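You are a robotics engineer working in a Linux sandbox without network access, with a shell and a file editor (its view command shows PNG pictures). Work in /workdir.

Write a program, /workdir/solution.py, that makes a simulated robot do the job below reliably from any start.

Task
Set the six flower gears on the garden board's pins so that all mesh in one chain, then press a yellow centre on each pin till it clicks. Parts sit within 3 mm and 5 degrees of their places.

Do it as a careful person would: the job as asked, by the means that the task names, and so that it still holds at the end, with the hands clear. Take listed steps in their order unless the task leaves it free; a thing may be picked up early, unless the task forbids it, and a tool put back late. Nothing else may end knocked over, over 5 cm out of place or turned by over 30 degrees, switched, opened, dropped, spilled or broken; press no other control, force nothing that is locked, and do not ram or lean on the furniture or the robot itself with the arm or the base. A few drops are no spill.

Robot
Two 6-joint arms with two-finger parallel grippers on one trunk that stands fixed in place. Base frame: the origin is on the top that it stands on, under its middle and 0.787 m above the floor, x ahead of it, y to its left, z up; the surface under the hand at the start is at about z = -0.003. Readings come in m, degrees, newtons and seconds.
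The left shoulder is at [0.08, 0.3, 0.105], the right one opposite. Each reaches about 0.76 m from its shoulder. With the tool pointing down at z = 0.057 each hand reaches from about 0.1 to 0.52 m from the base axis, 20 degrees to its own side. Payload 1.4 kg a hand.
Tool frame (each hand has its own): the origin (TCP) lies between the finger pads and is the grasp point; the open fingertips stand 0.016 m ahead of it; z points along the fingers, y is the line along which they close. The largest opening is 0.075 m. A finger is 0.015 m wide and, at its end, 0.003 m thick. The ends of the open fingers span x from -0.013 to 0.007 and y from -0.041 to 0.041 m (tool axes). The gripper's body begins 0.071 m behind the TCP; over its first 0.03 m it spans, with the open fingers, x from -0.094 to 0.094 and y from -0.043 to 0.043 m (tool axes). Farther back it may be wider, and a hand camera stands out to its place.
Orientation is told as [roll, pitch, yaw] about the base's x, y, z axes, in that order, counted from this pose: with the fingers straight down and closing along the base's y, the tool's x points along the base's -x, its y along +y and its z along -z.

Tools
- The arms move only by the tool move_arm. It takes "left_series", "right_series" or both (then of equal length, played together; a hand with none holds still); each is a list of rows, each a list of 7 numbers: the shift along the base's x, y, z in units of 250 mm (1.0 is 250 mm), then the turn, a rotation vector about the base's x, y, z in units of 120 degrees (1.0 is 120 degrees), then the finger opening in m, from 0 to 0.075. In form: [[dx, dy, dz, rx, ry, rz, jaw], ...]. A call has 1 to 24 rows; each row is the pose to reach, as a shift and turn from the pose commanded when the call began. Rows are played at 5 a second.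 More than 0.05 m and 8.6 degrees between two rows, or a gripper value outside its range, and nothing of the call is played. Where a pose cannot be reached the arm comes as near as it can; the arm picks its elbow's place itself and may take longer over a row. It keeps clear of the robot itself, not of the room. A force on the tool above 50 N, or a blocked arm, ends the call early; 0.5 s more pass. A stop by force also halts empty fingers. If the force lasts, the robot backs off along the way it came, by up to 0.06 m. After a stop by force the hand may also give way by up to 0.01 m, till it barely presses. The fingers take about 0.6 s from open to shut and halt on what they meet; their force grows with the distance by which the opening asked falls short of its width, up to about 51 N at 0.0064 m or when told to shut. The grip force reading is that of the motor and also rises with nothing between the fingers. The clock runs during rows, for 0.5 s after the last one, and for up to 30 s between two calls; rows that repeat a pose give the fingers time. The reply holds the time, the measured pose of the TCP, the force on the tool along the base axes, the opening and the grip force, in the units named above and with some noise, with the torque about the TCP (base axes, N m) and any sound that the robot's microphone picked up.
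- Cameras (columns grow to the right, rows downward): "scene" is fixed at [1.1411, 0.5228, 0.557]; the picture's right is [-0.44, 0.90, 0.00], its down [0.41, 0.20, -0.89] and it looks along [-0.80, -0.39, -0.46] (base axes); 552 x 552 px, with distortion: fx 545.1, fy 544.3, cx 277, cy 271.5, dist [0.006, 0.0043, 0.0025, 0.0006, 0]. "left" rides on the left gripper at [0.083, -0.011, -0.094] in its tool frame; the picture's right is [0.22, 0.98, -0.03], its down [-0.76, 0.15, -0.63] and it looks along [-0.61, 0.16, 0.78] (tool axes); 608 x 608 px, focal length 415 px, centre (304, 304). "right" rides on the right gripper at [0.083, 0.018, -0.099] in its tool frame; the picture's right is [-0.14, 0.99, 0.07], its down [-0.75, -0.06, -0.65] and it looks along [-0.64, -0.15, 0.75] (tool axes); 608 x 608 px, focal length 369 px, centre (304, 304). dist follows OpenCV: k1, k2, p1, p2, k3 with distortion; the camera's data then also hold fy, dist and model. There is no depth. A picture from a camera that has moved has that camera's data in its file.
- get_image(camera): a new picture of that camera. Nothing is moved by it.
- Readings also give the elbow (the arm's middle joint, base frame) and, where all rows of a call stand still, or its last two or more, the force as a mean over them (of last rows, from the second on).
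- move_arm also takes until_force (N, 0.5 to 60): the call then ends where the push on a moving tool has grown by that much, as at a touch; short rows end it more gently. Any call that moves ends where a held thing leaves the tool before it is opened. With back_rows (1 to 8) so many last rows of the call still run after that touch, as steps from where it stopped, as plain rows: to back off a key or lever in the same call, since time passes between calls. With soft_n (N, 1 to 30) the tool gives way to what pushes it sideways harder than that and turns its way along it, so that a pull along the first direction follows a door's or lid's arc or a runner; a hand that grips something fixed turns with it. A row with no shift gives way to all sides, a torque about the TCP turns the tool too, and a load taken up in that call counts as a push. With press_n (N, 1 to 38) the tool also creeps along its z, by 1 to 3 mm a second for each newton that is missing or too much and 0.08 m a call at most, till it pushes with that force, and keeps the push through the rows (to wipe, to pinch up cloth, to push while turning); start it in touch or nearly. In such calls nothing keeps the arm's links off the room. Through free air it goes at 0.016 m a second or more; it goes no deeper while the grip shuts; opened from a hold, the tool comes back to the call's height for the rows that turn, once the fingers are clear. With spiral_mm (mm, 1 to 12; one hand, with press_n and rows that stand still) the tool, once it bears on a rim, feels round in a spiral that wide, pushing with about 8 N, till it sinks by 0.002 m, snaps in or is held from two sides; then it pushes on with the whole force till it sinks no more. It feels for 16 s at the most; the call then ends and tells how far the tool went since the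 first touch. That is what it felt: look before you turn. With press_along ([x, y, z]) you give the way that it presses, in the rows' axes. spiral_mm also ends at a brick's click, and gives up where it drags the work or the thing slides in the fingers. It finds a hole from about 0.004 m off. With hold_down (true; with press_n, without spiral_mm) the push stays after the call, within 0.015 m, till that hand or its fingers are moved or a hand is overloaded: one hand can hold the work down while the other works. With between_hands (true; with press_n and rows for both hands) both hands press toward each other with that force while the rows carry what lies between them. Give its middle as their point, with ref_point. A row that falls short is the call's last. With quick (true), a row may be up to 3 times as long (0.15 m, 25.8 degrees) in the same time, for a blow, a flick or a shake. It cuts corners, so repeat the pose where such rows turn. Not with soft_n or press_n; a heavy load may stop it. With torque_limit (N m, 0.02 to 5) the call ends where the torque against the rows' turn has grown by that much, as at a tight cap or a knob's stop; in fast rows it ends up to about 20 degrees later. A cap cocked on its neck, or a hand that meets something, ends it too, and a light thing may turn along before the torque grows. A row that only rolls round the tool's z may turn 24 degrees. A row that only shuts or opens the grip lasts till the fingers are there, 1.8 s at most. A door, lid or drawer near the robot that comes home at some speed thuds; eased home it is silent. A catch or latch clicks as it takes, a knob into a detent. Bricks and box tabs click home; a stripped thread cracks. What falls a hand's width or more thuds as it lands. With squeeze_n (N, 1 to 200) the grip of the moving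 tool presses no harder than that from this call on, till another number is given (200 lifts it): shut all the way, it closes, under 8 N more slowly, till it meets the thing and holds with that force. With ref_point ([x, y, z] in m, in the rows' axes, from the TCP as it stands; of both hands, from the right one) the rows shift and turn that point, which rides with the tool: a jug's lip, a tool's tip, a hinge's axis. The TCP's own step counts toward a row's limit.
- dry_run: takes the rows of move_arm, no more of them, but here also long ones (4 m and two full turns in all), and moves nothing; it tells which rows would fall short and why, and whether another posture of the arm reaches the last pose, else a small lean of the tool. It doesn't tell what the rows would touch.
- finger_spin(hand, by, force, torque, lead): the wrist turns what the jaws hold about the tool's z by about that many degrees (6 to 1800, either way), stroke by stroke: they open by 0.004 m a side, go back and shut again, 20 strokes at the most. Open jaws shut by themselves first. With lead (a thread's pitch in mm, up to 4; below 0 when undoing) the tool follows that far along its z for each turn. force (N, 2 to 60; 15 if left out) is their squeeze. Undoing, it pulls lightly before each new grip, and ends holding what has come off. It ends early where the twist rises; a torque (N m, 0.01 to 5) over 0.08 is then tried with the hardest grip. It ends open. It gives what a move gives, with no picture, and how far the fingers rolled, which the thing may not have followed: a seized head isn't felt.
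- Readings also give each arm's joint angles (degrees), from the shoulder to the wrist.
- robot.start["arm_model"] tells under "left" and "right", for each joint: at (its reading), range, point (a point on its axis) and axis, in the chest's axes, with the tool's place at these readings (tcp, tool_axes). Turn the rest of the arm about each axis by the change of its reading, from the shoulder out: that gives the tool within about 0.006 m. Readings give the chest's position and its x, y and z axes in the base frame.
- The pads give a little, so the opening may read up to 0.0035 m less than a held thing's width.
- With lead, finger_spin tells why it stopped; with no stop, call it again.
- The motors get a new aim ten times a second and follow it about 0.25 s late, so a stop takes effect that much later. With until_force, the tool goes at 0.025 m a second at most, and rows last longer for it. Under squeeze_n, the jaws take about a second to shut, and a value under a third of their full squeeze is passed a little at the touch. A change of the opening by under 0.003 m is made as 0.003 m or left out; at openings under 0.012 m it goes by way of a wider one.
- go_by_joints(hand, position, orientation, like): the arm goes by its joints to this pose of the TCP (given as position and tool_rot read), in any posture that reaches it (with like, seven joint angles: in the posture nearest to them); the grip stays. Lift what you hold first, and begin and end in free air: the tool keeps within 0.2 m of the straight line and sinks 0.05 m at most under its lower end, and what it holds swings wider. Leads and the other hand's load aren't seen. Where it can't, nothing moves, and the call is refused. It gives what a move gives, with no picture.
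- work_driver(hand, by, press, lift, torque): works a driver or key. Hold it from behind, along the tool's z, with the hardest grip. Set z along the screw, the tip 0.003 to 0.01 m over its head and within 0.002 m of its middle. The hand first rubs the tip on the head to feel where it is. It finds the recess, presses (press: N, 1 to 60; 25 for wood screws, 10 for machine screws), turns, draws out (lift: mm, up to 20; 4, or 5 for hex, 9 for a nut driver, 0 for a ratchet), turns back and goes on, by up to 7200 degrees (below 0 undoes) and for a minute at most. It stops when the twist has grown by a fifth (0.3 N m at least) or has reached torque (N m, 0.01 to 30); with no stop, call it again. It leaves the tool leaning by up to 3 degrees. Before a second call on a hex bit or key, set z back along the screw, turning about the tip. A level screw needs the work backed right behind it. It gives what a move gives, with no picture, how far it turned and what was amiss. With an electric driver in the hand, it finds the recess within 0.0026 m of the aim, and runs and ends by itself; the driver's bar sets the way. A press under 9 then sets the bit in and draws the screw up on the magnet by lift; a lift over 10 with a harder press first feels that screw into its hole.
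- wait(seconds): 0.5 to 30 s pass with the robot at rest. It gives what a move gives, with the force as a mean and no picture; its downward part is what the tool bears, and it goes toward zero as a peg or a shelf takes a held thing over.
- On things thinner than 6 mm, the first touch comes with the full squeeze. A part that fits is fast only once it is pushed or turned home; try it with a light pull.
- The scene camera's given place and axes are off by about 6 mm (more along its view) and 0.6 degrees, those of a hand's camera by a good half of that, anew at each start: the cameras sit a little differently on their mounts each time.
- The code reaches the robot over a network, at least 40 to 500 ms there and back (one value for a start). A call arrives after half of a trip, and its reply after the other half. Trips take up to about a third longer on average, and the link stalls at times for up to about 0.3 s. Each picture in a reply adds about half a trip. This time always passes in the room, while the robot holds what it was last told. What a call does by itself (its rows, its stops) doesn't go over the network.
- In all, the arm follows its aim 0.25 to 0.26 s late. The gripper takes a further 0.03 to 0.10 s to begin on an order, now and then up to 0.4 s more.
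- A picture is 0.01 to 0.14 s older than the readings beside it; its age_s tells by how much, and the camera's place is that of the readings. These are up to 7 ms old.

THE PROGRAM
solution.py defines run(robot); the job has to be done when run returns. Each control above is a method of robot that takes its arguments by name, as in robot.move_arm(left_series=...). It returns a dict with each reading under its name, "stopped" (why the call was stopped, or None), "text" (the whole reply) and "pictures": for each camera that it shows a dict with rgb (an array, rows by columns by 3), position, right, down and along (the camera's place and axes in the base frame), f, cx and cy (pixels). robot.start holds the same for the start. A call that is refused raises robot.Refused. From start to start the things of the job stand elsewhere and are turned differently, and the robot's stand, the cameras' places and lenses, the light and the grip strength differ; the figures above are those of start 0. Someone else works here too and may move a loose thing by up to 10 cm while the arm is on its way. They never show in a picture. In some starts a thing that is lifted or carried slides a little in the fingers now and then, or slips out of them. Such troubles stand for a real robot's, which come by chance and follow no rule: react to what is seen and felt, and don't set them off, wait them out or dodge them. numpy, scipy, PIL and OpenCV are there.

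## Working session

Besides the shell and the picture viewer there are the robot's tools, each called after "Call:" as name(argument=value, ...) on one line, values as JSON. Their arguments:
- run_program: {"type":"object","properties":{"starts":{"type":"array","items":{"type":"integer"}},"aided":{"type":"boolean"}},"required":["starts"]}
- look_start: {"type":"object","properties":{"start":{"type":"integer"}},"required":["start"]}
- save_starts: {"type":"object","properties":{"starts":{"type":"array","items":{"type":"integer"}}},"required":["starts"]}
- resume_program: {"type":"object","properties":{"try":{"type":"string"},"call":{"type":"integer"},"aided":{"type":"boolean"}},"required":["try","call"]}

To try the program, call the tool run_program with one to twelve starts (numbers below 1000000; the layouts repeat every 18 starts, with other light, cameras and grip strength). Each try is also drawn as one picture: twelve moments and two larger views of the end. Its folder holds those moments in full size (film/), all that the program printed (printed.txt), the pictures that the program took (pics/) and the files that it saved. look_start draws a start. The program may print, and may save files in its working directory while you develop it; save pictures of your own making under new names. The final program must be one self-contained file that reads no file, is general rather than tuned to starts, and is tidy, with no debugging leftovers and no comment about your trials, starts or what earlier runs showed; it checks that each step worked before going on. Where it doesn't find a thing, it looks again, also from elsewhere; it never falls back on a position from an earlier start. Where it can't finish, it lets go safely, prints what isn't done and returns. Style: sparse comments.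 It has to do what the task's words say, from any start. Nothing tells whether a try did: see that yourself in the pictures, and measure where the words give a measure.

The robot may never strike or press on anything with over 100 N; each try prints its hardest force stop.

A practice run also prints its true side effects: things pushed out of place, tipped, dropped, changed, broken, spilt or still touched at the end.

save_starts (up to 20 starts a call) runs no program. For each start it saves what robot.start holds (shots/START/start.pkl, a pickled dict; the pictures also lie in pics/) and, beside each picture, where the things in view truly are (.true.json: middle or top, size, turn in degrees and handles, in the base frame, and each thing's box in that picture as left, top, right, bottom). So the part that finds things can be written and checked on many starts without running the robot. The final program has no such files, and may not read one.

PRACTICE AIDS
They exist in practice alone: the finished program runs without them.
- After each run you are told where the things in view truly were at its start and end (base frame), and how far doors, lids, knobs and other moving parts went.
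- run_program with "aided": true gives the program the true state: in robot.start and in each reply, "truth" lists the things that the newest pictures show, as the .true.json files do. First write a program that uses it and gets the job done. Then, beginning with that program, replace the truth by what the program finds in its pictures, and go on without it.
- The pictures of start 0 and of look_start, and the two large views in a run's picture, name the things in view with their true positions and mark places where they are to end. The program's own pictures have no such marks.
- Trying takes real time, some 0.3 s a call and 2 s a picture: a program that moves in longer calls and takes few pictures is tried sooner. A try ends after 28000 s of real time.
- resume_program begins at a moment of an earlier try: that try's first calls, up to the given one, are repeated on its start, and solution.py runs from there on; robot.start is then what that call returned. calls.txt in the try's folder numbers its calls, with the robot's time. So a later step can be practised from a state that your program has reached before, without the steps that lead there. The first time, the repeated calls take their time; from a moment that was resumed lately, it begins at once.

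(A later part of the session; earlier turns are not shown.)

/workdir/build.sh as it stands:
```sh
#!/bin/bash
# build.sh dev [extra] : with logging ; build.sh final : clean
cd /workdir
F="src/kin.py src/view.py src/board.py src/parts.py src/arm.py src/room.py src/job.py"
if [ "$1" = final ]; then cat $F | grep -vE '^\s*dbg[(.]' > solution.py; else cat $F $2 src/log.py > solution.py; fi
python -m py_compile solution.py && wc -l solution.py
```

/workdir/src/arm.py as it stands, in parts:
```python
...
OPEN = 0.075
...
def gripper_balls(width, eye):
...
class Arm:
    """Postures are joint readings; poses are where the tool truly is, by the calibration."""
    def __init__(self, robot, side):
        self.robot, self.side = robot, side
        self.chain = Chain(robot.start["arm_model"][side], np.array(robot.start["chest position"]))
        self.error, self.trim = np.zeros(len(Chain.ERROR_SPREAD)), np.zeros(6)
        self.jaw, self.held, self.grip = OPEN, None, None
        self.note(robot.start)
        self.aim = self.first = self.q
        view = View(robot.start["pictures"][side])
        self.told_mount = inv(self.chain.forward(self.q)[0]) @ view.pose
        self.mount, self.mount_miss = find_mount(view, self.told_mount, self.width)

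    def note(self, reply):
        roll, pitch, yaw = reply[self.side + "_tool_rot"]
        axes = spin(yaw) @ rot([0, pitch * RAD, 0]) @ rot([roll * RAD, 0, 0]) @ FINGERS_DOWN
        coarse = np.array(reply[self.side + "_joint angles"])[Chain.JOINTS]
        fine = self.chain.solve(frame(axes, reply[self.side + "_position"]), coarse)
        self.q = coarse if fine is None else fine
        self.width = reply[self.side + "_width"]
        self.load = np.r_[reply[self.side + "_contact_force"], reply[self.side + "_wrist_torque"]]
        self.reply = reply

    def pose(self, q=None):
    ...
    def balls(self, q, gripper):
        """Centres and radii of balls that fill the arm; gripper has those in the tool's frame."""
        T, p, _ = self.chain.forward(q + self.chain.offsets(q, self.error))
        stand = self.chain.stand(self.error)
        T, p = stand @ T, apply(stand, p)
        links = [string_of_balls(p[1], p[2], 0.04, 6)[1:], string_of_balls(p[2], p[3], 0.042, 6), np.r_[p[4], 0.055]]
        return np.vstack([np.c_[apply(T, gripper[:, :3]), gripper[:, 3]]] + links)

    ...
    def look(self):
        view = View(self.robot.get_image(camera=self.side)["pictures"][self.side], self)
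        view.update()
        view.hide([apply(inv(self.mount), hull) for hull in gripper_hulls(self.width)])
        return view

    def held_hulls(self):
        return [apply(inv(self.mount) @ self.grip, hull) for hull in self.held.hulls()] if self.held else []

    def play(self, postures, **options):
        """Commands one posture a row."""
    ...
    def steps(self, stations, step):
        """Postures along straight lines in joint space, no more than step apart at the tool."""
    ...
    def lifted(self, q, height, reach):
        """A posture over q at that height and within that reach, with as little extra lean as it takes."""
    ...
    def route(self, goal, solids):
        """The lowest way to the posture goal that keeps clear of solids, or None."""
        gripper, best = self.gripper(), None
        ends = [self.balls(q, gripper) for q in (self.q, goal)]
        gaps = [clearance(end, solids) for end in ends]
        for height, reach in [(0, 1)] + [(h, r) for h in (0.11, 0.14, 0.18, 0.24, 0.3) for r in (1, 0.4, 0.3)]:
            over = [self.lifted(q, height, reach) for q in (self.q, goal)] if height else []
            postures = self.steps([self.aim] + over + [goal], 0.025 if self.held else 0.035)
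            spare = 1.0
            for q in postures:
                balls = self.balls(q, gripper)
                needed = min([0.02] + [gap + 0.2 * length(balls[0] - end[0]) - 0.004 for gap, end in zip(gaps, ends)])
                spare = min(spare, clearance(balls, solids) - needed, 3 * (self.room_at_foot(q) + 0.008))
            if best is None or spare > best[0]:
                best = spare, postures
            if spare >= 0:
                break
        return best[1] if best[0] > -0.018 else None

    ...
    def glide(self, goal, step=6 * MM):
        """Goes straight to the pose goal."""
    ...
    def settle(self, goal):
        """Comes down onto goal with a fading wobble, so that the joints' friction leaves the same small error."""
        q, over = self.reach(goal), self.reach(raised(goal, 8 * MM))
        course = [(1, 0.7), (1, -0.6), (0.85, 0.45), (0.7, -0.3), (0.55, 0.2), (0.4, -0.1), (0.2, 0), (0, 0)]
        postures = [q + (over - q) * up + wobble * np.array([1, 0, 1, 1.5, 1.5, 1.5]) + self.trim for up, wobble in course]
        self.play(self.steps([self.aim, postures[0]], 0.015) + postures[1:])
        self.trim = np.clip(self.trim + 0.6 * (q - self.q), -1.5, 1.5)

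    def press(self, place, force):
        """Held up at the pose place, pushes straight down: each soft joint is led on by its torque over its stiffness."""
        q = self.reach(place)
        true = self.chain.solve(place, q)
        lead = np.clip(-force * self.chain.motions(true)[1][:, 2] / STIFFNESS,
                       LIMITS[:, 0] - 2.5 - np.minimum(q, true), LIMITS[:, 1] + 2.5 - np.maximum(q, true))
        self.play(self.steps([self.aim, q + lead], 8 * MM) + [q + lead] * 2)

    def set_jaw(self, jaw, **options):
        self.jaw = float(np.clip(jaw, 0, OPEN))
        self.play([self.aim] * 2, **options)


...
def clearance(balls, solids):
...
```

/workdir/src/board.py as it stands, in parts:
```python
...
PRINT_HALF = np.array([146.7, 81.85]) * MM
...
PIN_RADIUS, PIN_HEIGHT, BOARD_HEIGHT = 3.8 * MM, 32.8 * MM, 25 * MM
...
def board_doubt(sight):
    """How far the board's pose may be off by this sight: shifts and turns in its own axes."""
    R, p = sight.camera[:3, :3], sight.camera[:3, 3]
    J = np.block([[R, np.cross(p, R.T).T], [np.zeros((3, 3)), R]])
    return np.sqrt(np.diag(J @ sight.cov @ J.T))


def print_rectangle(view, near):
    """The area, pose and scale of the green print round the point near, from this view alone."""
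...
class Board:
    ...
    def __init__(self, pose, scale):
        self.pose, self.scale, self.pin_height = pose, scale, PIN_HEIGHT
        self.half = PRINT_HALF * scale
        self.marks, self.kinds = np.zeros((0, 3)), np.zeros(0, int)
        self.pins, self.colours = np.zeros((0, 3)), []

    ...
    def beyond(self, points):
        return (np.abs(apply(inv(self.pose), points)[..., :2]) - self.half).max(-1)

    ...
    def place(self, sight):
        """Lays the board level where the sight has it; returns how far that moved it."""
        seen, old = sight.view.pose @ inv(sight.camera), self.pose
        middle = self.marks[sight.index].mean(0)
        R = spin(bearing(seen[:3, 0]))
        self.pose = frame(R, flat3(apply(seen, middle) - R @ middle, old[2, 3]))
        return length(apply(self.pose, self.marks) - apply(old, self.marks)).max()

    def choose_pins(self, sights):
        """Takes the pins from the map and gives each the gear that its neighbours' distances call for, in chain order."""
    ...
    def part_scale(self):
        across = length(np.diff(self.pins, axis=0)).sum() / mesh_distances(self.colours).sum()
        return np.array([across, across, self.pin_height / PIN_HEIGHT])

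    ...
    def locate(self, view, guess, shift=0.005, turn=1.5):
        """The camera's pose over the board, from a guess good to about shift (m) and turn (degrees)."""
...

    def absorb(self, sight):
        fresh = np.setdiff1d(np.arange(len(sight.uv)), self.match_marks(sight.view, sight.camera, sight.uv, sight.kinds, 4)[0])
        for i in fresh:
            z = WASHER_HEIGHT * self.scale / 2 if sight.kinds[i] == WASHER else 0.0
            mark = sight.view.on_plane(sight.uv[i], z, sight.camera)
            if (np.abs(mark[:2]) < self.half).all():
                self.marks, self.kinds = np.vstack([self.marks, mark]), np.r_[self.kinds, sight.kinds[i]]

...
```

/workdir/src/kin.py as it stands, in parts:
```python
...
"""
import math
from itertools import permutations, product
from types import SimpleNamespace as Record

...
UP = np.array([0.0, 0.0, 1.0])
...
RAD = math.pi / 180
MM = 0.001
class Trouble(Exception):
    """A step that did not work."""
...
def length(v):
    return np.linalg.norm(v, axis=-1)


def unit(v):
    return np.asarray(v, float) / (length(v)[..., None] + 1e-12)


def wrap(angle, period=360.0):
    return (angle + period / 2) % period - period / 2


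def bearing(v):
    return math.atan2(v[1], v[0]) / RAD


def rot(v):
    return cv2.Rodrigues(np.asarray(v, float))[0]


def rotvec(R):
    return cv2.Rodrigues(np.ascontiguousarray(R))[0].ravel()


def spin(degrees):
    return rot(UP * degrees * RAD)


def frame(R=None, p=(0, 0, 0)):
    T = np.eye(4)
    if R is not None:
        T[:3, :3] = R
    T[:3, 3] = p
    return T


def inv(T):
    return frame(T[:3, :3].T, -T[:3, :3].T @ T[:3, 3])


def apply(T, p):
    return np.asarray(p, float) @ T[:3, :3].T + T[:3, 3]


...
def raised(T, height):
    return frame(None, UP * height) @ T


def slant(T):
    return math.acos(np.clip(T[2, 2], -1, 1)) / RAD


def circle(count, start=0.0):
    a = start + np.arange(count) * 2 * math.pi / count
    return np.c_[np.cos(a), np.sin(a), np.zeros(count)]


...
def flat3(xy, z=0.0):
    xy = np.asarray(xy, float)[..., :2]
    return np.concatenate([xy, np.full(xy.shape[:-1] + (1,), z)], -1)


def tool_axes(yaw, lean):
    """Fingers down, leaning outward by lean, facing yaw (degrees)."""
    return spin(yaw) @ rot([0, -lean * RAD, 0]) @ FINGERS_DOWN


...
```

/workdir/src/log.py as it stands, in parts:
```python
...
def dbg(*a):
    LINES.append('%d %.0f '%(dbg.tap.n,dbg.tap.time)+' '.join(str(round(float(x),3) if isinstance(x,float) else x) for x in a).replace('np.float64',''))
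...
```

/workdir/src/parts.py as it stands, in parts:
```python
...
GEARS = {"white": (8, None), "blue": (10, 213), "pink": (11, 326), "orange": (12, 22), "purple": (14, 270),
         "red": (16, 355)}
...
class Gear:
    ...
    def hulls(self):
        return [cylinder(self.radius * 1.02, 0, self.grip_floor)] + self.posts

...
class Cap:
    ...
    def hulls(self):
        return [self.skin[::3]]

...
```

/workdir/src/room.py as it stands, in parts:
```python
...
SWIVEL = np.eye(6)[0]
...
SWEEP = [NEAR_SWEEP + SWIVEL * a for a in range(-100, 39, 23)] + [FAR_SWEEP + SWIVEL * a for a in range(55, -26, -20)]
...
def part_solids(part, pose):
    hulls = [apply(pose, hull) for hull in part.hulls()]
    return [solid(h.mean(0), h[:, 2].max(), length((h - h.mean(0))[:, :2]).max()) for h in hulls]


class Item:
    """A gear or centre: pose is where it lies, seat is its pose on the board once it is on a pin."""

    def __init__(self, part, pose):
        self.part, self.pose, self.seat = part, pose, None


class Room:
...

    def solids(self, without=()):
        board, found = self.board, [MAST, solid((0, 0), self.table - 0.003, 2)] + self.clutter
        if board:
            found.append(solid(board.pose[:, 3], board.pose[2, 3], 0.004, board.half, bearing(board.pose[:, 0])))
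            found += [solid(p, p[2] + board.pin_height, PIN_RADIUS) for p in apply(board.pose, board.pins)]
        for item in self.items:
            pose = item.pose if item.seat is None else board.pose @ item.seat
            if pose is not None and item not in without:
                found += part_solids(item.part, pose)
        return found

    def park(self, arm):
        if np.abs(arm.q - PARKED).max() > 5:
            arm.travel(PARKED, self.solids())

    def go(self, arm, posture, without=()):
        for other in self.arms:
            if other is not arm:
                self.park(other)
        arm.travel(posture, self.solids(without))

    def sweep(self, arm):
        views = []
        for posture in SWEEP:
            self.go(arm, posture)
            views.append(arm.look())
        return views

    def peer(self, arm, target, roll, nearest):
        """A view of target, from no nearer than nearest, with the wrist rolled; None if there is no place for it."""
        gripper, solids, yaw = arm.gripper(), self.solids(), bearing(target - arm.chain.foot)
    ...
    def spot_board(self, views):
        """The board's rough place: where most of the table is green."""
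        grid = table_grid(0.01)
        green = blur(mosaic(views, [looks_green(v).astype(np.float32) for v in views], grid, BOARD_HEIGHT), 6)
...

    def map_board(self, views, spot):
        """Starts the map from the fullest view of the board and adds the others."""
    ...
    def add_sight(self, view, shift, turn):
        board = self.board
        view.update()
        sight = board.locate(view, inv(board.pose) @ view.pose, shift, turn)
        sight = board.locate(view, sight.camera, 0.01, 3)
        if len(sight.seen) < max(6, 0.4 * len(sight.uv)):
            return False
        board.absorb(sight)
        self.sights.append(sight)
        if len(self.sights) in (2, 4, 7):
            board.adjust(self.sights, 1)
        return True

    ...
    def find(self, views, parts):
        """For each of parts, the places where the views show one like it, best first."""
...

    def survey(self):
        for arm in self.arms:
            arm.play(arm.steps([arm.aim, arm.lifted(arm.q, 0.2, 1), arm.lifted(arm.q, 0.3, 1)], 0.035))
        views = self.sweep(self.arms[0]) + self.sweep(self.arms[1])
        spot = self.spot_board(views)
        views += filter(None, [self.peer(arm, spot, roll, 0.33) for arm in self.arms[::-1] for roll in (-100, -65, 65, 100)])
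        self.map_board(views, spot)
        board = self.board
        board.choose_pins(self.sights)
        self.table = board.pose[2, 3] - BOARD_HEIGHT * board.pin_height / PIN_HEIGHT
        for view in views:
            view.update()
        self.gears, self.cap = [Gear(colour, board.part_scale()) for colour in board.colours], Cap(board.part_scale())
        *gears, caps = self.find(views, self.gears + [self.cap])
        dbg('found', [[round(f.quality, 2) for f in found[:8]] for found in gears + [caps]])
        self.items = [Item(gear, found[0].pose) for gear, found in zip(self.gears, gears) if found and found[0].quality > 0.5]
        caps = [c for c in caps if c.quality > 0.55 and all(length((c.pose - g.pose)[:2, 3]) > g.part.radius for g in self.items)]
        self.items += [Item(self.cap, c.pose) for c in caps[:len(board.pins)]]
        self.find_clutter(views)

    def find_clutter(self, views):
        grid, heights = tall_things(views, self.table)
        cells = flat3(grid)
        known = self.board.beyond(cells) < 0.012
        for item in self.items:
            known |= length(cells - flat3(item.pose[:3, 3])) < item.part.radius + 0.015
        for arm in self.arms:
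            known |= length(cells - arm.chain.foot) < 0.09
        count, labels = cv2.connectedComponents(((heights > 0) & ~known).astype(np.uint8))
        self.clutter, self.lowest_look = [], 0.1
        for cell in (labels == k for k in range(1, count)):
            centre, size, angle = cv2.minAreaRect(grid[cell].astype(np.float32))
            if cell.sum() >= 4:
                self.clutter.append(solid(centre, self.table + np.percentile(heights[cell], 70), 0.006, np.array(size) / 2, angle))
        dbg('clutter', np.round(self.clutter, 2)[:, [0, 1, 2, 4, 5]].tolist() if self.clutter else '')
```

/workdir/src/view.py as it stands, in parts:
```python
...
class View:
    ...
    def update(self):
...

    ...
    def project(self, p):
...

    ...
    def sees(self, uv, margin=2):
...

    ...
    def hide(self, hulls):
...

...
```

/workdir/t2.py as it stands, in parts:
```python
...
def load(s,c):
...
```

```bash
cd /workdir && python - <<'E'
s=open('src/room.py').read()
s=s.replace('''    """A gear or centre: pose is where it lies, seat is its pose on the board once it is on a pin."""

    def __init__(self, part, pose):
        self.part, self.pose, self.seat = part, pose, None
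''','''    """A gear or centre: pose is where it lies, if that is known; seat is its pose on the board once it is on a pin."""

    def __init__(self, part):
        self.part, self.pose, self.seat = part, None, None
        self.last_place, self.blocked_yaws = None, []

    def lose(self, place):
        self.pose, self.seat, self.last_place = None, None, place
''')
s=s.replace('''    def sweep(self, arm):
        views = []
        for posture in SWEEP:
            self.go(arm, posture)
            views.append(arm.look())
        return views
''','''    def sweep(self, arm):
        """Views of all the table on the arm's side; each sweep takes them from other places than the one before."""
        views, shift = [], (0, 9, -7)[arm.sweeps % 3]
        arm.sweeps += 1
        for posture in SWEEP:
            self.go(arm, posture + shift * SWIVEL)
            views.append(arm.look())
        return views
''')
a=s.index("    def survey(self):"); b=s.index("    def find_clutter(self, views):")
s=s[:a]+'''    def renew(self, views):
        """Updates where the loose items lie."""
        def near(pose, others, distance):
            return any(length((pose - other)[:2, 3]) < distance for other in others)

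        def in_view(pose):
            return any(v.sees(v.project(pose[:3, 3]), 30) and length((v.pose - pose)[:3, 3]) < 0.45 for v in views)

        loose = [item for item in self.items if item.seat is None]
        parts = list(dict.fromkeys(item.part for item in loose))
        for part, found in zip(parts, self.find(views, parts)):
            dbg('found', part.name, [round(f.quality, 2) for f in found[:8]])
            mine = [item for item in loose if item.part is part]
            known = [item.pose for item in mine if item.pose is not None]
            taken = [self.board.pose @ item.seat for item in self.items if item.seat is not None and item.part is part]
            taken += [item.pose for item in loose if part is self.cap and item.part is not part and item.pose is not None]
            places = []
            for pose in [p for p in known if not in_view(p)] + [f.pose for f in found if f.quality > 0.5] + known:
                if not near(pose, places + taken, 1.5 * part.radius):
                    places.append(pose)
            for item, pose in zip(sorted(mine, key=lambda i: i.pose is None), places + [None] * len(mine)):
                item.pose = pose

    def seek(self, item):
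        """Looks for item round its last place, then all over the table."""
        place, views = item.last_place, []
        arms = sorted(self.arms, key=lambda arm: 0 if place is None else length(place - arm.chain.foot))
        for everywhere, arm in product([False, True][place is None:], arms):
            views += self.sweep(arm) if everywhere else filter(None, [self.peer(arm, place, r, 0.28) for r in (-80, 80)])
            if views:
                self.renew(views)
            if item.pose is not None:
                return
        raise Trouble(f"the {item.part.name} is nowhere to be seen")

    def seek_board(self, arm):
        board = self.board
        for roll in (80, -80, 0, 50, -50):
            view = self.peer(arm, board.pose[:3, 3], roll, 0.33)
            if view is None:
                continue
            view.hide(arm.held_hulls())
            area, pose, _ = print_rectangle(view, board.pose[:3, 3])
            if area:
                yaw = bearing(board.pose[:, 0])
                pose = frame(spin(yaw + wrap(bearing(pose[:, 0]) - yaw, 90)), pose[:3, 3])
                for guess in [board.pose] + [pose @ frame(spin(turn)) for turn in (0, 180, 90, -90)]:
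                    sight = board.recognise(view, guess, 0.03, 5)
                    if sight:
                        dbg('board found', view.number, len(sight.seen), len(sight.uv))
                        return board.place(sight)
                board.pose = pose
        raise Trouble("the garden board isn't in view")

    def survey(self):
        self.board = None
        for arm in self.arms:
            arm.play(arm.steps([arm.aim, arm.lifted(arm.q, 0.2, 1), arm.lifted(arm.q, 0.3, 1)], 0.035))
        views = self.sweep(self.arms[0]) + self.sweep(self.arms[1])
        spot = self.spot_board(views)
        views += filter(None, [self.peer(arm, spot, roll, 0.33) for arm in self.arms[::-1] for roll in (-100, -65, 65, 100)])
        self.map_board(views, spot)
        board = self.board
        board.choose_pins(self.sights)
        self.table = board.pose[2, 3] - BOARD_HEIGHT * board.pin_height / PIN_HEIGHT
        for view in views:
            view.update()
        self.gears, self.cap = [Gear(colour, board.part_scale()) for colour in board.colours], Cap(board.part_scale())
        self.items = [Item(part) for part in self.gears + [self.cap] * len(board.pins)]
        self.renew(views)
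        self.find_clutter(views)

'''+s[b:]
s=s.replace('''        for item in self.items:
            known |= length(cells - flat3(item.pose[:3, 3])) < item.part.radius + 0.015
''','''        for item in self.items:
            if item.pose is not None:
                known |= length(cells - flat3(item.pose[:3, 3])) < item.part.radius + 0.015
''')
s=s.replace('''        sight = board.locate(view, inv(board.pose) @ view.pose, shift, turn)
        sight = board.locate(view, sight.camera, 0.01, 3)
        if len(sight.seen) < max(6, 0.4 * len(sight.uv)):
            return False
''','''        sight = board.recognise(view, board.pose, shift, turn)
        if not sight:
            return False
''')
open('src/room.py','w').write(s)

s=open('src/board.py').read()
s=s.replace('''    def absorb(self, sight):''','''    def recognise(self, view, pose, shift, turn):
        """The sight in a wide view of the board, which lies roughly at pose; None where too few marks agree."""
        sight = self.locate(view, self.locate(view, inv(pose) @ view.pose, shift, turn).camera, 0.01, 3)
        return sight if len(sight.seen) >= max(6, 0.4 * len(sight.uv)) else None

    def absorb(self, sight):''')
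s=s.replace('''        """Lays the board level where the sight has it; returns how far that moved it."""
        seen, old = sight.view.pose @ inv(sight.camera), self.pose
''','''        """Lays the board level where the sight has it."""
        seen = sight.view.pose @ inv(sight.camera)
''').replace("old[2, 3]))\n        return length(apply(self.pose, self.marks) - apply(old, self.marks)).max()","self.pose[2, 3]))")
open('src/board.py','w').write(s)

s=open('src/arm.py').read()
s=s.replace("        self.jaw, self.held, self.grip = OPEN, None, None\n","        self.jaw, self.held, self.grip = OPEN, None, None\n        self.sweeps, self.clicked = 0, False\n")
s=s.replace("        self.reply = reply\n","        self.clicked |= any(word in str(reply.get(\"heard\")) for word in (\"snap\", \"click\"))\n        self.reply = reply\n")
open('src/arm.py','w').write(s)
E
cat > src/job.py <<'E'


# ---------------------------------------------------------------- the job

PAD, FINGERTIPS = np.array([-1.5, 0, 11]) * MM, np.array([[-7, 0, 16.5], [5.3, 0, 16.1]]) * MM
JAW_PLAY, TIP_GAP, OVER_PINS = 16 * MM, 2 * MM, 14 * MM
PRESS_FORCES = (10, 18, 26, 34, 42)
ATTEMPTS = 8


def hold_on(part, yaw, lean):
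    """The tool's pose on a part, in the part's frame."""
    axes = tool_axes(yaw, lean)
    return frame(axes, flat3(-axes @ PAD, part.grip_floor + TIP_GAP - (FINGERTIPS @ axes[2]).min()))


def backed(pose, distance):
    return pose @ frame(None, -UP * distance)


def persist(step, attempts, tidy=lambda: None):
    for _ in range(attempts):
        try:
            step()
            return True
        except Trouble as trouble:
            print(f"Setback: {trouble}.")
            dbg('TROUBLE', trouble)
        with suppress(Trouble):
            tidy()
    return False


class Job:
    def __init__(self, robot):
        self.arms = [Arm(robot, "left"), Arm(robot, "right")]
        self.room = Room(self.arms)
        self.gears, self.caps = {}, {}
        self.load = None

    # planning

    def target(self, item, pin):
        """The poses on the board in which item may sit at that pin, and what the hand must keep clear of there."""
        part, board, step, phase = item.part, self.room.board, 15.0, 0.0
        if isinstance(part, Gear) and pin > 0:
            neighbour, line, step = self.gears[pin - 1], bearing(board.pins[pin] - board.pins[pin - 1]), part.step / RAD
            phase = line + 180 + step * (0.5 - (bearing(neighbour.seat[:, 0]) - line) * RAD / neighbour.part.step)
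        gear = self.gears.get(pin)
        solids = self.room.solids([item, gear]) + (part_solids(gear.part, board.pose @ gear.seat)[::2] if gear else [])
        seats = [frame(spin(phase + a), board.pins[pin] + UP * part.seat_height) for a in np.arange(0, 359, step)]
        return Record(seats=seats, solids=solids)

    def spare_room(self, arm, goal, lift, part, solids):
        """The arm's clearance at goal; minus one where it can't reach that pose and lift from it."""
        q = arm.posture(frame(None, UP * lift + 7 * MM * unit(goal[:3, 3] - arm.chain.foot)) @ goal, margin=2)
        q = None if q is None else arm.posture(goal, q, 2)
        return -1 if q is None else clearance(arm.balls(q, gripper_balls(part.grip_width + JAW_PLAY, arm.mount)), solids)

    def best_seat(self, arm, part, hold, target):
        board, options = self.room.board, []
        for seat in target.seats:
            goal = board.pose @ seat @ hold
            options.append((abs(wrap(bearing(goal[:, 1]) - 90 - bearing(goal[:3, 3] - arm.chain.foot))), goal, seat))
        best = math.inf, None
        for aside, goal, seat in sorted(options, key=lambda o: o[0]):
            if aside < 100 and 0.2 * aside < best[0]:
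                spare = self.spare_room(arm, goal, board.pin_height - seat[2, 3] + OVER_PINS, part, target.solids)
                cost = 0.2 * aside + 3 * max(8 - spare / MM, 0)
                if spare > 1.5 * MM and cost < best[0]:
                    best = cost, seat
        return best

    def plan(self, item, target):
        """The arm and the hold that best serve both to pick item up and to set it on target, or None."""
        part, best, lowest = item.part, None, math.inf
        solids = self.room.solids([item]) + part_solids(part, item.pose)[2:]
        options = product(self.arms, range(0, 50, 5), range(-90, 91, 15))
        for arm, lean, aside in sorted(options, key=lambda o: o[1] + 0.15 * abs(o[2])):
            way = item.pose[:3, 3] - arm.chain.foot
            yaw = bearing(way) + aside
            cost = lean + 0.15 * abs(aside) + 20 * length(way)
            cost += sum(max(70 - abs(wrap(yaw - blocked, 180)), 0) for blocked in item.blocked_yaws)
            if cost < lowest:
                hold = hold_on(part, yaw - bearing(item.pose[:, 0]), lean)
                spare = self.spare_room(arm, item.pose @ hold, self.lift(item.pose), part, solids)
                cost += 3 * max(8 - spare / MM, 0)
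                if spare > 0 and cost < lowest:
                    cost += self.best_seat(arm, part, hold, target)[0]
                    if cost < lowest:
                        best, lowest = Record(arm=arm, hold=hold, yaw=yaw), cost
                        dbg.plan = (arm.side, lean, aside, round(spare / MM), round(cost))
        dbg('plan', part.name, best and dbg.plan)
        return best

    def lift(self, pose):
        """How far a part at pose has to go straight up."""
        board = self.room.board
        over_pins = board.pose[2, 3] + board.pin_height + OVER_PINS - pose[2, 3]
        return over_pins if board.beyond(pose[:3, 3]) < 0 else 25 * MM

    def choices(self, part, pin):
        """The loose items of that kind, led by the one that leaves the handiest ones for the later pins."""
        loose = [item for item in self.room.items if item.part is part and item.seat is None]
        lost = [item for item in loose if item.pose is None]
        if len(lost) == len(loose):
            self.room.seek(lost[0])
        pins = apply(self.room.board.pose, self.room.board.pins[pin:])

        def strain(order):
            return sum(min(length(item.pose[:3, 3] - arm.chain.foot) ** 4 + length(place - arm.chain.foot) ** 4
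                           for arm in self.arms) for item, place in zip(order, pins))

        return min(permutations(item for item in loose if item.pose is not None), key=strain)

    # looking

    def see_item(self, arm, item, reaches):
        view = arm.look()
        view.hide([apply(inv(view.pose) @ pose, hull) for other, pose in self.room.placed([item])
                   if other.part is item.part for hull in other.part.hulls()])
        for reach in reaches:
            loose = reach > 0.01
            spread = [reach, reach, reach / 3] + [0.15 if loose else 0.03] * 2
            match = item.part.locate(view, inv(view.pose) @ item.pose, spread, reach, loose)
            dbg('see', view.number, match and (round(match.quality, 2), ((view.pose @ match.pose - item.pose)[:3, 3] / MM).round(1).tolist(), round(((view.pose @ match.pose)[2, 3] - self.room.table) / MM, 1), round(slant(view.pose @ match.pose), 1)))
            if match and match.quality > 0.5 and match.seen > 0.4:
                pose = view.pose @ match.pose
                item.pose = pose if slant(pose) > 3 else frame(spin(bearing(pose[:, 0])), pose[:3, 3])
                dbg.note(view, part=item.part.name, in_camera=match.pose)
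                return
        item.lose(item.pose[:3, 3])
        raise Trouble(f"the {item.part.name} isn't where it was")

    def see_grip(self, arm, view):
        part, guess = arm.held, inv(arm.mount) @ arm.grip
        depth = 2 * MM if isinstance(part, Gear) else 0.3 * MM
        for doubt in (1, 3):
            match = part.locate(view, guess, np.array([3 * MM, 3 * MM, depth, 0.02, 0.02]) * doubt ** 2, 5 * MM * doubt, doubt > 1)
            dbg('grip', view.number, match and (round(match.quality, 2), ((arm.mount @ match.pose - arm.grip)[:3, 3] / MM).round(1).tolist(), round((arm.mount @ match.pose)[1, 3] / MM, 2), round(slant(inv(arm.grip) @ arm.mount @ match.pose), 1)), arm.width / MM)
            if match and match.quality > 0.45:
                dbg.note(view, part=arm.held.name, in_camera=match.pose)
                arm.grip = arm.mount @ match.pose
                return
        raise Trouble(f"the {part.name} isn't seen in the hand")

    def see_board(self, arm, view):
        """The board's pose as this view has it."""
        board, clear = self.room.board, view.clear
        guess = inv(board.pose) @ view.pose
        view.hide([apply(inv(guess) @ i.seat, h) for i in self.room.items if i.seat is not None for h in i.part.hulls()])
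        view.hide(arm.held_hulls())
        sight = board.locate(view, guess)
        view.clear, seen = clear, view.pose @ inv(sight.camera)
        dbg('board', len(sight.seen), len(sight.uv), (board_doubt(sight)[:3] / MM).round(2).tolist(), ((guess - sight.camera)[:3, 3] / MM).round(1).tolist(), round(slant(seen), 1))
        as_expected = length((guess - sight.camera)[:3, 3]) < 9 * MM and slant(seen) < 2
        board.lost = len(sight.seen) < max(2 if as_expected else 5, 0.5 * len(sight.uv))
        if board.lost:
            raise Trouble("the board isn't where it was")
        dbg.note(view, camera=sight.camera)
        board.place(sight)
        return seen

    def see_way(self, arm, seat):
        """The tool's pose that puts the held part in seat, and the part's present pose as from that seat."""
        view = arm.look()
        self.see_grip(arm, view)
        dbg.note(view, seat=seat)
        place = self.see_board(arm, view) @ seat
        off = inv(place) @ arm.pose() @ arm.grip
        dbg('OFF', (off[:3, 3] / MM).round(1).tolist(), round(bearing(off[:, 0]), 1), round(slant(off), 1), arm.load[:3].tolist())
        return place @ inv(arm.grip), off

    def see_seated(self, arm, item):
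        view, part = arm.look(), item.part
        place = inv(view.pose) @ self.see_board(arm, view) @ item.seat
        match = part.locate(view, place, [5 * MM, 5 * MM, 3 * MM, 0.03, 0.03], 6 * MM)
        off = match and inv(place) @ match.pose
        dbg.note(view, seat=item.seat, part=part.name, in_camera=match and match.pose, released=True)
        dbg('SEATED', view.number, match and (round(match.quality, 2), (off[:3, 3] / MM).round(1).tolist(), round(bearing(off[:, 0]), 1), round(slant(off), 1)))
        if not match or match.quality < 0.45 or length(off[:2, 3]) > 4 * MM or off[2, 3] > 3 * MM or slant(off) > 4:
            item.lose(apply(view.pose, place[:3, 3]))
            raise Trouble(f"the {part.name} doesn't sit on its pin")
        item.seat = item.seat @ frame(spin(bearing(off[:, 0])))

    # handling

    def pick(self, item, plan):
        arm, part, planned = plan.arm, item.part, item.pose
        arm.jaw = part.grip_width + JAW_PLAY
        self.room.go(arm, arm.reach(backed(item.pose @ plan.hold, 50 * MM)))
        self.see_item(arm, item, (16 * MM, 45 * MM))
        if length((item.pose - planned)[:2, 3]) > 12 * MM or length(rotvec((inv(planned) @ item.pose)[:3, :3])) > 15 * RAD:
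            raise Trouble(f"the {part.name} lies differently now")
        arm.settle(backed(item.pose @ plan.hold, 22 * MM))
        self.see_item(arm, item, (5 * MM,))
        goal = item.pose @ plan.hold
        arm.glide(goal)
        for _ in range(2):
            if (arm.pose() - goal)[2, 3] > 1.5 * MM:
                dbg('down', ((arm.pose() - goal)[:3, 3] / MM).round(1).tolist())
                arm.play([arm.aim + arm.reach(goal) - arm.q])
        if (arm.pose() - goal)[2, 3] > 3 * MM and len(item.blocked_yaws) < 2:
            item.blocked_yaws.append(plan.yaw)
            raise Trouble(f"something beside the {part.name} is in the fingers' way")
        arm.set_jaw(0)
        dbg('width', arm.width / MM, part.grip_width / MM, ((arm.pose() - goal)[:3, 3] / MM).round(1).tolist())
        if not arm.grips(part):
            raise Trouble(f"the {part.name} wasn't gripped")
        self.load = Record(arm=arm, item=item, home=item.pose)
        arm.held, arm.grip, item.pose = part, inv(arm.pose()) @ item.pose, None
        arm.glide(raised(goal, self.lift(self.load.home)))
        self.see_grip(arm, arm.look())

    def lower(self, arm, seat):
        """Carries the held part over its pin, lines it up and lowers it into seat."""
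        board, part = self.room.board, arm.held
        rise = board.pin_height - seat[2, 3]
        self.room.go(arm, arm.reach(raised(board.pose @ seat @ inv(arm.grip), rise + OVER_PINS)))
        goal, off = self.see_way(arm, seat)
        for _ in range(3):
            arm.settle(raised(goal, rise + 5 * MM))
            goal, off = self.see_way(arm, seat)
            if length(off[:2, 3]) < 1.5 * MM:
                break
        arm.clicked = False
        entered = raised(goal, rise - 13 * MM)
        arm.glide(entered, 4 * MM)
        goal, off = self.see_way(arm, seat)
        if off[2, 3] > rise - 4 * MM:
            arm.play([arm.reach(frame(None, way * r * MM) @ entered) + arm.trim for r in (3, 5, 7, 0) for way in circle(6)])
            goal, off = self.see_way(arm, seat)
            if off[2, 3] > rise - 4 * MM:
                raise Trouble(f"the {part.name} missed its pin")
        for twist in (0, 0.25, 0.5) if isinstance(part, Gear) else ():
            for turn in dict.fromkeys((twist, -twist, 0)):
                arm.glide(raised(goal @ arm.grip @ frame(rot(UP * turn * part.step)) @ inv(arm.grip), -(5 + 8 * twist) * MM), 4 * MM)
            goal, off = self.see_way(arm, seat)
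            if off[2, 3] < 2.5 * MM:
                break
        if off[2, 3] > 5 * MM:
            raise Trouble(f"the {part.name} doesn't go down its pin")
        return frame(goal[:3, :3], arm.pose()[:3, 3])

    def click(self, arm, place):
        for force in PRESS_FORCES:
            if not arm.clicked:
                arm.press(place, force)
                dbg('press', force, arm.reply.get('heard'), arm.load[:3].tolist())
        arm.press(place, 0)
        if not arm.clicked:
            raise Trouble("the yellow centre didn't click")

    def release(self, arm):
        arm.set_jaw(arm.held.grip_width + JAW_PLAY)
        arm.held = self.load = None

    def withdraw(self, arm):
        """Lifts the hand, and what it holds, straight up and clear of the pins."""
        lowest = arm.pose() @ (arm.grip if arm.held else frame(None, FINGERTIPS[0]))
        if lowest[2, 3] < 0.09 and self.lift(lowest) > 0:
            arm.glide(raised(arm.pose(), self.lift(lowest)))

    def set_down(self, pose):
        arm, item = self.load.arm, self.load.item
        goal = pose @ inv(arm.grip)
        self.room.go(arm, arm.reach(raised(goal, self.lift(pose))))
        arm.glide(raised(goal, -3 * MM), 4 * MM)
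        self.release(arm)
        item.pose = pose
        self.withdraw(arm)

    def recover(self):
        for arm in self.arms:
            if arm.held:
                arm.aim = arm.q
                arm.set_jaw(0)
                if not arm.grips(arm.held):
                    print(f"The {arm.held.name} has slipped out of the fingers.")
                    self.load.item.lose(flat3(arm.pose()[:3, 3], self.room.table))
                    self.release(arm)
            elif arm.jaw == 0:
                arm.set_jaw(max(arm.width, 0.02) + JAW_PLAY)
            self.withdraw(arm)

    def mount(self, part, pin):
        room, done = self.room, self.gears if isinstance(part, Gear) else self.caps
        if room.board.lost:
            room.seek_board(self.load.arm if self.load else self.arms[room.board.pose[1, 3] < 0])
        if not self.load:
            plans = ((item, self.plan(item, self.target(item, pin))) for item in self.choices(part, pin))
            item, plan = next((option for option in plans if option[1]), (None, None))
            if not plan:
                raise Trouble(f"no hand can bring the {part.name} to its pin")
            self.pick(item, plan)
        arm, item = self.load.arm, self.load.item
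        seat = self.best_seat(arm, part, inv(arm.grip), self.target(item, pin))[1]
        if seat is None:
            self.set_down(self.load.home)
            raise Trouble(f"the {part.name} needs another grip")
        place = self.lower(arm, seat)
        if isinstance(part, Cap):
            self.click(arm, place)
        else:
            arm.press(place, 0)
        self.release(arm)
        item.seat = seat
        self.withdraw(arm)
        try:
            self.see_seated(arm, item)
        except Trouble:
            if item.seat is None:
                raise
        done[pin] = item

    def work(self):
        room = self.room
        if not persist(room.survey, 3):
            return
        if all(persist(lambda: self.mount(gear, pin), ATTEMPTS, self.recover) for pin, gear in enumerate(room.gears)):
            for pin in self.gears:
                persist(lambda: self.mount(room.cap, pin), ATTEMPTS, self.recover)

    def finish(self):
        if self.load and not persist(lambda: self.set_down(self.load.home), 1):
            self.release(self.load.arm)
        for arm in self.arms:
            persist(lambda: self.room.park(arm), 2, self.recover)
        for name, done in (("gears", self.gears), ("centres", self.caps)):
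            if len(done) < len(GEARS):
                print(f"Not done: {len(GEARS) - len(done)} of the {name} are not on their pins.")


def run(robot):
    job = Job(robot)
    dbg.job = job
    try:
        job.work()
    finally:
        job.finish()
E
python - <<'E'
s=open('/workdir/src/room.py').read()
s=s.replace('''    def solids(self, without=()):
''','''    def placed(self, without=()):
        """The items whose places are known, with their poses."""
        poses = [(item, item.pose if item.seat is None else self.board.pose @ item.seat) for item in self.items]
        return [(item, pose) for item, pose in poses if pose is not None and item not in without]

    def solids(self, without=()):
''')
s=s.replace('''        for item in self.items:
            pose = item.pose if item.seat is None else board.pose @ item.seat
            if pose is not None and item not in without:
                found += part_solids(item.part, pose)
        return found
''','''        return found + [s for item, pose in self.placed(without) for s in part_solids(item.part, pose)]
''')
open('/workdir/src/room.py','w').write(s)
s=open('/workdir/src/board.py').read()
s=s.replace("self.half = PRINT_HALF * scale\n","self.half, self.lost = PRINT_HALF * scale, False\n")
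open('/workdir/src/board.py','w').write(s)
s=open('/workdir/src/kin.py').read()
s=s.replace("import math\n","import math\nfrom contextlib import suppress\n")
open('/workdir/src/kin.py','w').write(s)
s=open('/workdir/src/arm.py').read()
s=s.replace('''    def held_hulls(self):''','''    def grips(self, part):
        return abs(self.width + 1.2 * MM - part.grip_width) < 3 * MM

    def held_hulls(self):''')
s=s.replace("for height, reach in [(0, 1)] + [(h, r) for h in (0.11, 0.14, 0.18, 0.24, 0.3) for r in (1, 0.4, 0.3)]:","straight = [(0, 1)] if min(end[0, 2] for end in ends) > 0.06 else []\n        for height, reach in straight + list(product((0.11, 0.14, 0.18, 0.24, 0.3), (1, 0.4, 0.3))):")
open('/workdir/src/arm.py','w').write(s)
s=open('/workdir/src/job.py').read()
s=s.replace("self.arms[room.board.pose[1, 3] < 0]","self.arms[int(room.board.pose[1, 3] < 0)]")
open('/workdir/src/job.py','w').write(s)
E
./build.sh dev
```

```text
1796 solution.py
```

```bash
cd /workdir && python - <<'E'
s=open('/workdir/src/job.py').read()
s=s.replace("        return frame(goal[:3, :3], arm.pose()[:3, 3])\n","        return frame(goal[:3, :3], flat3(arm.pose()[:3, 3], goal[2, 3]))\n")
s=s.replace("arm.press(place, 0)","arm.press(place, 1)")
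open('/workdir/src/job.py','w').write(s)
s=open('/workdir/src/board.py').read()
s=s.replace("        self.pose = frame(R, flat3(apply(seen, middle) - R @ middle, self.pose[2, 3]))","        self.pose, self.lost = frame(R, flat3(apply(seen, middle) - R @ middle, self.pose[2, 3])), False")
open('/workdir/src/board.py','w').write(s)
E
./build.sh dev
```

```text
1796 solution.py
```

Call:
run_program(starts=[0,2,4,5], aided=true)

```text
start 0: the program ran to its end; ended at 556 s after 329 calls; force stops 0; side effects: none; picture: runs/018_start0/film.png
truly, at the start (base frame, m): garden board middle [0.441, 0.056, 0.025], turned -7.0 degrees; red flower gear middle [0.512, 0.434, 0.018], turned -70.0 degrees; blue flower gear middle [0.408, -0.177, 0.016], turned 124.0 degrees; orange flower gear middle [0.366, -0.317, 0.012], turned -30.0 degrees; white flower gear middle [0.534, 0.325, 0.012], turned 171.0 degrees; pink flower gear middle [0.426, 0.392, 0.012], turned -128.0 degrees; purple flower gear middle [0.26, -0.286, 0.012], turned 81.0 degrees; flower centre middle [0.474, 0.529, 0.005], turned -89.0 degrees; flower centre middle [0.552, 0.186, 0.005], turned 139.0 degrees; flower centre middle [0.489, 0.334, 0.01], turned 9.0 degrees; flower centre middle [0.328, -0.185, 0.01], turned -51.0 degrees; flower centre middle [0.283, -0.151, 0.01], turned 174.0 degrees; flower centre middle [0.255, -0.207, 0.01], turned -47.0 degrees; activity tray middle [0.32, -0.252, 0.002], turned -104.0 degrees; activity tray middle [0.486, 0.375, 0.002], turned -86.0 degrees; sequins tin middle [0.262, 0.574, 0.054], turned -4.0 degrees
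truly, at the end (base frame, m): garden board middle [0.441, 0.056, 0.025], turned -7.0 degrees; red flower gear middle [0.353, 0.095, 0.038], turned 136.0 degrees; blue flower gear middle [0.395, 0.05, 0.032], turned 143.0 degrees; orange flower gear middle [0.437, 0.081, 0.032], turned 52.0 degrees; white flower gear middle [0.465, 0.044, 0.032], turned 176.0 degrees; pink flower gear middle [0.504, 0.065, 0.032], turned -177.0 degrees; purple flower gear middle [0.532, 0.014, 0.032], turned 146.0 degrees; flower centre middle [0.474, 0.529, 0.005], turned -89.0 degrees; flower centre middle [0.353, 0.095, 0.051], turned 118.0 degrees; flower centre middle [0.504, 0.065, 0.051], turned -26.0 degrees; flower centre middle [0.436, 0.08, 0.051], turned -28.0 degrees; flower centre middle [0.395, 0.051, 0.051], turned 180.0 degrees; flower centre middle [0.465, 0.044, 0.051], turned -23.0 degrees; sequins tin middle [0.262, 0.574, 0.054], turned -4.0 degrees; activity tray middle [0.32, -0.251, 0.002], turned -104.0 degrees; activity tray middle [0.486, 0.375, 0.002], turned -86.0 degrees
Setback: the right hand can't reach [ 0.225 -0.214  0.057].
Setback: the right hand can't reach [ 0.225 -0.214  0.057].
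Setback: the right hand can't reach [ 0.225 -0.214  0.057].
Setback: the right hand can't reach [ 0.225 -0.214  0.057].
Setback: the right hand can't reach [ 0.225 -0.214  0.057].
Setback: the right hand can't reach [ 0.225 -0.214  0.057].
Setback: the right hand can't reach [ 0.225 -0.214  0.057].
Setback: the right hand can't reach [ 0.225 -0.214  0.057].
Not done: 1 of the centres are not on their pins.

start 2: the program ran to its end; ended at 618 s after 427 calls; force stops 0; side effects: none; picture: runs/018_start2/film.png
truly, at the start (base frame, m): garden board middle [0.25, 0.193, 0.026], turned -92.0 degrees; red flower gear middle [0.342, 0.527, 0.018], turned 104.0 degrees; blue flower gear middle [0.323, -0.05, 0.014], turned 125.0 degrees; orange flower gear middle [0.333, -0.199, 0.011], turned -17.0 degrees; white flower gear middle [0.366, 0.439, 0.011], turned 72.0 degrees; pink flower gear middle [0.239, 0.52, 0.011], turned -91.0 degrees; purple flower gear middle [0.217, -0.192, 0.011], turned 94.0 degrees; flower centre middle [0.249, 0.443, 0.009], turned -177.0 degrees; flower centre middle [0.222, 0.661, 0.004], turned 164.0 degrees; flower centre middle [0.177, 0.429, 0.009], turned 136.0 degrees; flower centre middle [0.429, 0.108, 0.004], turned 111.0 degrees; flower centre middle [0.324, -0.122, 0.009], turned 118.0 degrees; flower centre middle [0.182, -0.115, 0.009], turned 96.0 degrees; activity tray middle [0.284, 0.491, 0.001], turned -92.0 degrees; activity tray middle [0.27, -0.142, 0.001], turned -91.0 degrees; purple pyjama top middle [0.397, -0.513, -0.003], its own corners (two of the hem, then the upper outer ends) [[0.14, -0.328, -0.003], [0.136, -0.692, -0.002], [0.521, -0.789, -0.002], [0.527, -0.24, -0.002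]], the middle of its top edge [0.621, -0.515, -0.003], 100% lying open
truly, at the end (base frame, m): garden board middle [0.253, 0.191, 0.026], turned -91.0 degrees; red flower gear middle [0.287, 0.293, 0.039], turned 7.0 degrees; blue flower gear middle [0.242, 0.242, 0.033], turned 132.0 degrees; orange flower gear middle [0.279, 0.198, 0.033], turned 24.0 degrees; white flower gear middle [0.241, 0.162, 0.033], turned 2.0 degrees; pink flower gear middle [0.268, 0.121, 0.033], turned -162.0 degrees; purple flower gear middle [0.214, 0.084, 0.033], turned 161.0 degrees; flower centre middle [0.241, 0.162, 0.054], turned 107.0 degrees; flower centre middle [0.287, 0.293, 0.054], turned 103.0 degrees; flower centre middle [0.242, 0.242, 0.054], turned 120.0 degrees; flower centre middle [0.279, 0.198, 0.054], turned 108.0 degrees; flower centre middle [0.214, 0.084, 0.054], turned 144.0 degrees; flower centre middle [0.269, 0.12, 0.054], turned 123.0 degrees; activity tray middle [0.284, 0.491, 0.001], turned -92.0 degrees; purple pyjama top middle [0.397, -0.513, -0.003], its own corners (two of the hem, then the upper outer ends) [[0.14, -0.328, -0.003], [0.136, -0.692, -0.002], [0.521, -0.789, -0.002], [0.527, -0.24, -0.002]], the middle of its top edge [0.621, -0.515, -0.003], 100% lying open; activity tray middle [0.273, -0.145, 0.001], turned -92.0 degrees
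Setback: the pink gear isn't where it was.
Setback: the orange gear isn't seen in the hand.
Setback: the orange gear isn't seen in the hand.
Setback: the orange gear isn't seen in the hand.
Setback: the orange gear isn't seen in the hand.
Setback: the orange gear isn't seen in the hand.
Setback: the orange gear isn't seen in the hand.
Setback: something beside the yellow centre is in the fingers' way.

start 4: the program ran to its end; ended at 704 s after 427 calls; force stops 0; side effects: none; picture: runs/018_start4/film.png
truly, at the start (base frame, m): garden board middle [0.296, -0.028, 0.021], turned 79.0 degrees; red flower gear middle [0.21, -0.362, 0.014], turned -153.0 degrees; blue flower gear middle [0.3, 0.234, 0.007], turned -119.0 degrees; orange flower gear middle [0.353, 0.348, 0.007], turned 150.0 degrees; white flower gear middle [0.208, -0.228, 0.007], turned 89.0 degrees; pink flower gear middle [0.305, -0.332, 0.007], turned -149.0 degrees; purple flower gear middle [0.462, 0.315, 0.007], turned -99.0 degrees; flower centre middle [0.229, -0.473, 0.0], turned -124.0 degrees; flower centre middle [0.297, -0.271, 0.005], turned -64.0 degrees; flower centre middle [0.351, -0.289, 0.005], turned 101.0 degrees; flower centre middle [0.403, 0.264, 0.005], turned 36.0 degrees; flower centre middle [0.36, 0.191, 0.005], turned 150.0 degrees; flower centre middle [0.448, 0.185, 0.005], turned 138.0 degrees; activity tray middle [0.4, 0.28, -0.002], turned 76.0 degrees; activity tray middle [0.255, -0.329, -0.002], turned 77.0 degrees; model tower middle [0.643, 0.426, 0.077], turned -131.0 degrees
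truly, at the end (base frame, m): garden board middle [0.295, -0.028, 0.021], turned 79.0 degrees; red flower gear middle [0.246, -0.124, 0.033], turned -144.0 degrees; blue flower gear middle [0.298, -0.08, 0.027], turned -152.0 degrees; orange flower gear middle [0.268, -0.03, 0.027], turned 35.0 degrees; white flower gear middle [0.312, -0.001, 0.027], turned -169.0 degrees; pink flower gear middle [0.291, 0.044, 0.027], turned -73.0 degrees; purple flower gear middle [0.351, 0.072, 0.027], turned -144.0 degrees; flower centre middle [0.229, -0.473, 0.0], turned -124.0 degrees; flower centre middle [0.268, -0.03, 0.047], turned -16.0 degrees; flower centre middle [0.298, -0.08, 0.047], turned 136.0 degrees; flower centre middle [0.291, 0.045, 0.047], turned -1.0 degrees; flower centre middle [0.312, 0.0, 0.047], turned -158.0 degrees; flower centre middle [0.245, -0.124, 0.047], turned 38.0 degrees; activity tray middle [0.255, -0.329, -0.002], turned 77.0 degrees; activity tray middle [0.399, 0.277, -0.002], turned 76.0 degrees; purple pyjama top middle [0.363, 0.657, -0.006], its own corners (two of the hem, then the upper outer ends) [[0.57, 0.417, -0.006], [0.66, 0.77, -0.005], [0.307, 0.954, -0.005], [0.173, 0.422, -0.005]], the middle of its top edge [0.146, 0.712, -0.006], 100% lying open
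Setback: the board isn't where it was.
Setback: the board isn't where it was.
Setback: the board isn't where it was.
Setback: the yellow centre isn't seen in the hand.
Setback: the yellow centre isn't seen in the hand.
Setback: the yellow centre isn't seen in the hand.
Setback: the yellow centre isn't seen in the hand.
Setback: the board isn't where it was.
Setback: something beside the yellow centre is in the fingers' way.
Not done: 1 of the centres are not on their pins.

start 5: the program ran to its end; ended at 489 s after 261 calls; force stops 0; side effects: none; picture: runs/018_start5/film.png
truly, at the start (base frame, m): garden board middle [0.245, 0.297, 0.023], turned -70.0 degrees; red flower gear middle [0.203, 0.671, 0.017], turned -113.0 degrees; blue flower gear middle [0.331, 0.031, 0.011], turned 132.0 degrees; orange flower gear middle [0.105, 0.628, 0.011], turned -118.0 degrees; white flower gear middle [0.259, 0.573, 0.011], turned 178.0 degrees; pink flower gear middle [0.38, -0.045, 0.011], turned 39.0 degrees; purple flower gear middle [0.28, -0.093, 0.011], turned 159.0 degrees; flower centre middle [0.172, 0.578, 0.009], turned -144.0 degrees; flower centre middle [0.132, 0.572, 0.009], turned 84.0 degrees; flower centre middle [0.245, 0.513, 0.009], turned -47.0 degrees; flower centre middle [0.285, 0.002, 0.009], turned -17.0 degrees; flower centre middle [0.25, 0.027, 0.009], turned 26.0 degrees; flower centre middle [0.236, -0.002, 0.009], turned 6.0 degrees; purple pyjama top middle [0.519, -0.381, -0.002], its own corners (two of the hem, then the upper outer ends) [[0.227, -0.258, -0.002], [0.305, -0.615, -0.001], [0.702, -0.622, -0.001], [0.585, -0.086, -0.001]], the middle of its top edge [0.738, -0.333, -0.002], 100% lying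 open; activity tray middle [0.307, -0.026, 0.002], turned -77.0 degrees; activity tray middle [0.181, 0.607, 0.002], turned -84.0 degrees
truly, at the end (base frame, m): garden board middle [0.245, 0.297, 0.023], turned -70.0 degrees; red flower gear middle [0.24, 0.402, 0.036], turned -108.0 degrees; blue flower gear middle [0.217, 0.339, 0.03], turned 122.0 degrees; orange flower gear middle [0.267, 0.312, 0.03], turned 103.0 degrees; white flower gear middle [0.245, 0.266, 0.03], turned 122.0 degrees; pink flower gear middle [0.285, 0.238, 0.03], turned 113.0 degrees; purple flower gear middle [0.248, 0.184, 0.03], turned -170.0 degrees; flower centre middle [0.172, 0.577, 0.009], turned -144.0 degrees; flower centre middle [0.132, 0.572, 0.009], turned 84.0 degrees; flower centre middle [0.245, 0.513, 0.009], turned -47.0 degrees; flower centre middle [0.248, 0.185, 0.048], turned 10.0 degrees; flower centre middle [0.25, 0.027, 0.009], turned 26.0 degrees; flower centre middle [0.236, -0.002, 0.009], turned 6.0 degrees; purple pyjama top middle [0.519, -0.381, -0.002], its own corners (two of the hem, then the upper outer ends) [[0.227, -0.258, -0.002], [0.305, -0.615, -0.001], [0.702, -0.622, -0.001], [0.585, -0.086, -0.001]], the middle of its top edge [0.738, -0.333, -0.002], 100% lying open; activity tray middle [0.181, 0.607, 0.002], turned -84.0 degrees
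Setback: the red gear lies differently now.
Setback: the garden board isn't in view.
Setback: the garden board isn't in view.
Setback: the garden board isn't in view.
Setback: the garden board isn't in view.
Setback: the garden board isn't in view.
Setback: the garden board isn't in view.
Setback: the garden board isn't in view.
Setback: the garden board isn't in view.
Setback: the garden board isn't in view.
Setback: the garden board isn't in view.
Setback: the garden board isn't in view.
Setback: the garden board isn't in view.
Setback: the garden board isn't in view.
Setback: the garden board isn't in view.
Setback: the garden board isn't in view.
Setback: the garden board isn't in view.
Setback: the garden board isn't in view.
Setback: the garden board isn't in view.
Setback: the garden board isn't in view.
Setback: the garden board isn't in view.
Setback: the garden board isn't in view.
Setback: the garden board isn't in view.
Setback: the garden board isn't in view.
Setback: the garden board isn't in view.
Setback: the garden board isn't in view.
Setback: the garden board isn't in view.
Setback: the garden board isn't in view.
Setback: the garden board isn't in view.
Setback: the garden board isn't in view.
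Setback: the garden board isn't in view.
Setback: the garden board isn't in view.
Setback: the garden board isn't in view.
Setback: the garden board isn't in view.
Setback: the garden board isn't in view.
Setback: the garden board isn't in view.
Setback: the garden board isn't in view.
Setback: the garden board isn't in view.
Setback: the garden board isn't in view.
Setback: the garden board isn't in view.
Setback: the garden board isn't in view.
Not done: 5 of the centres are not on their pins.
```

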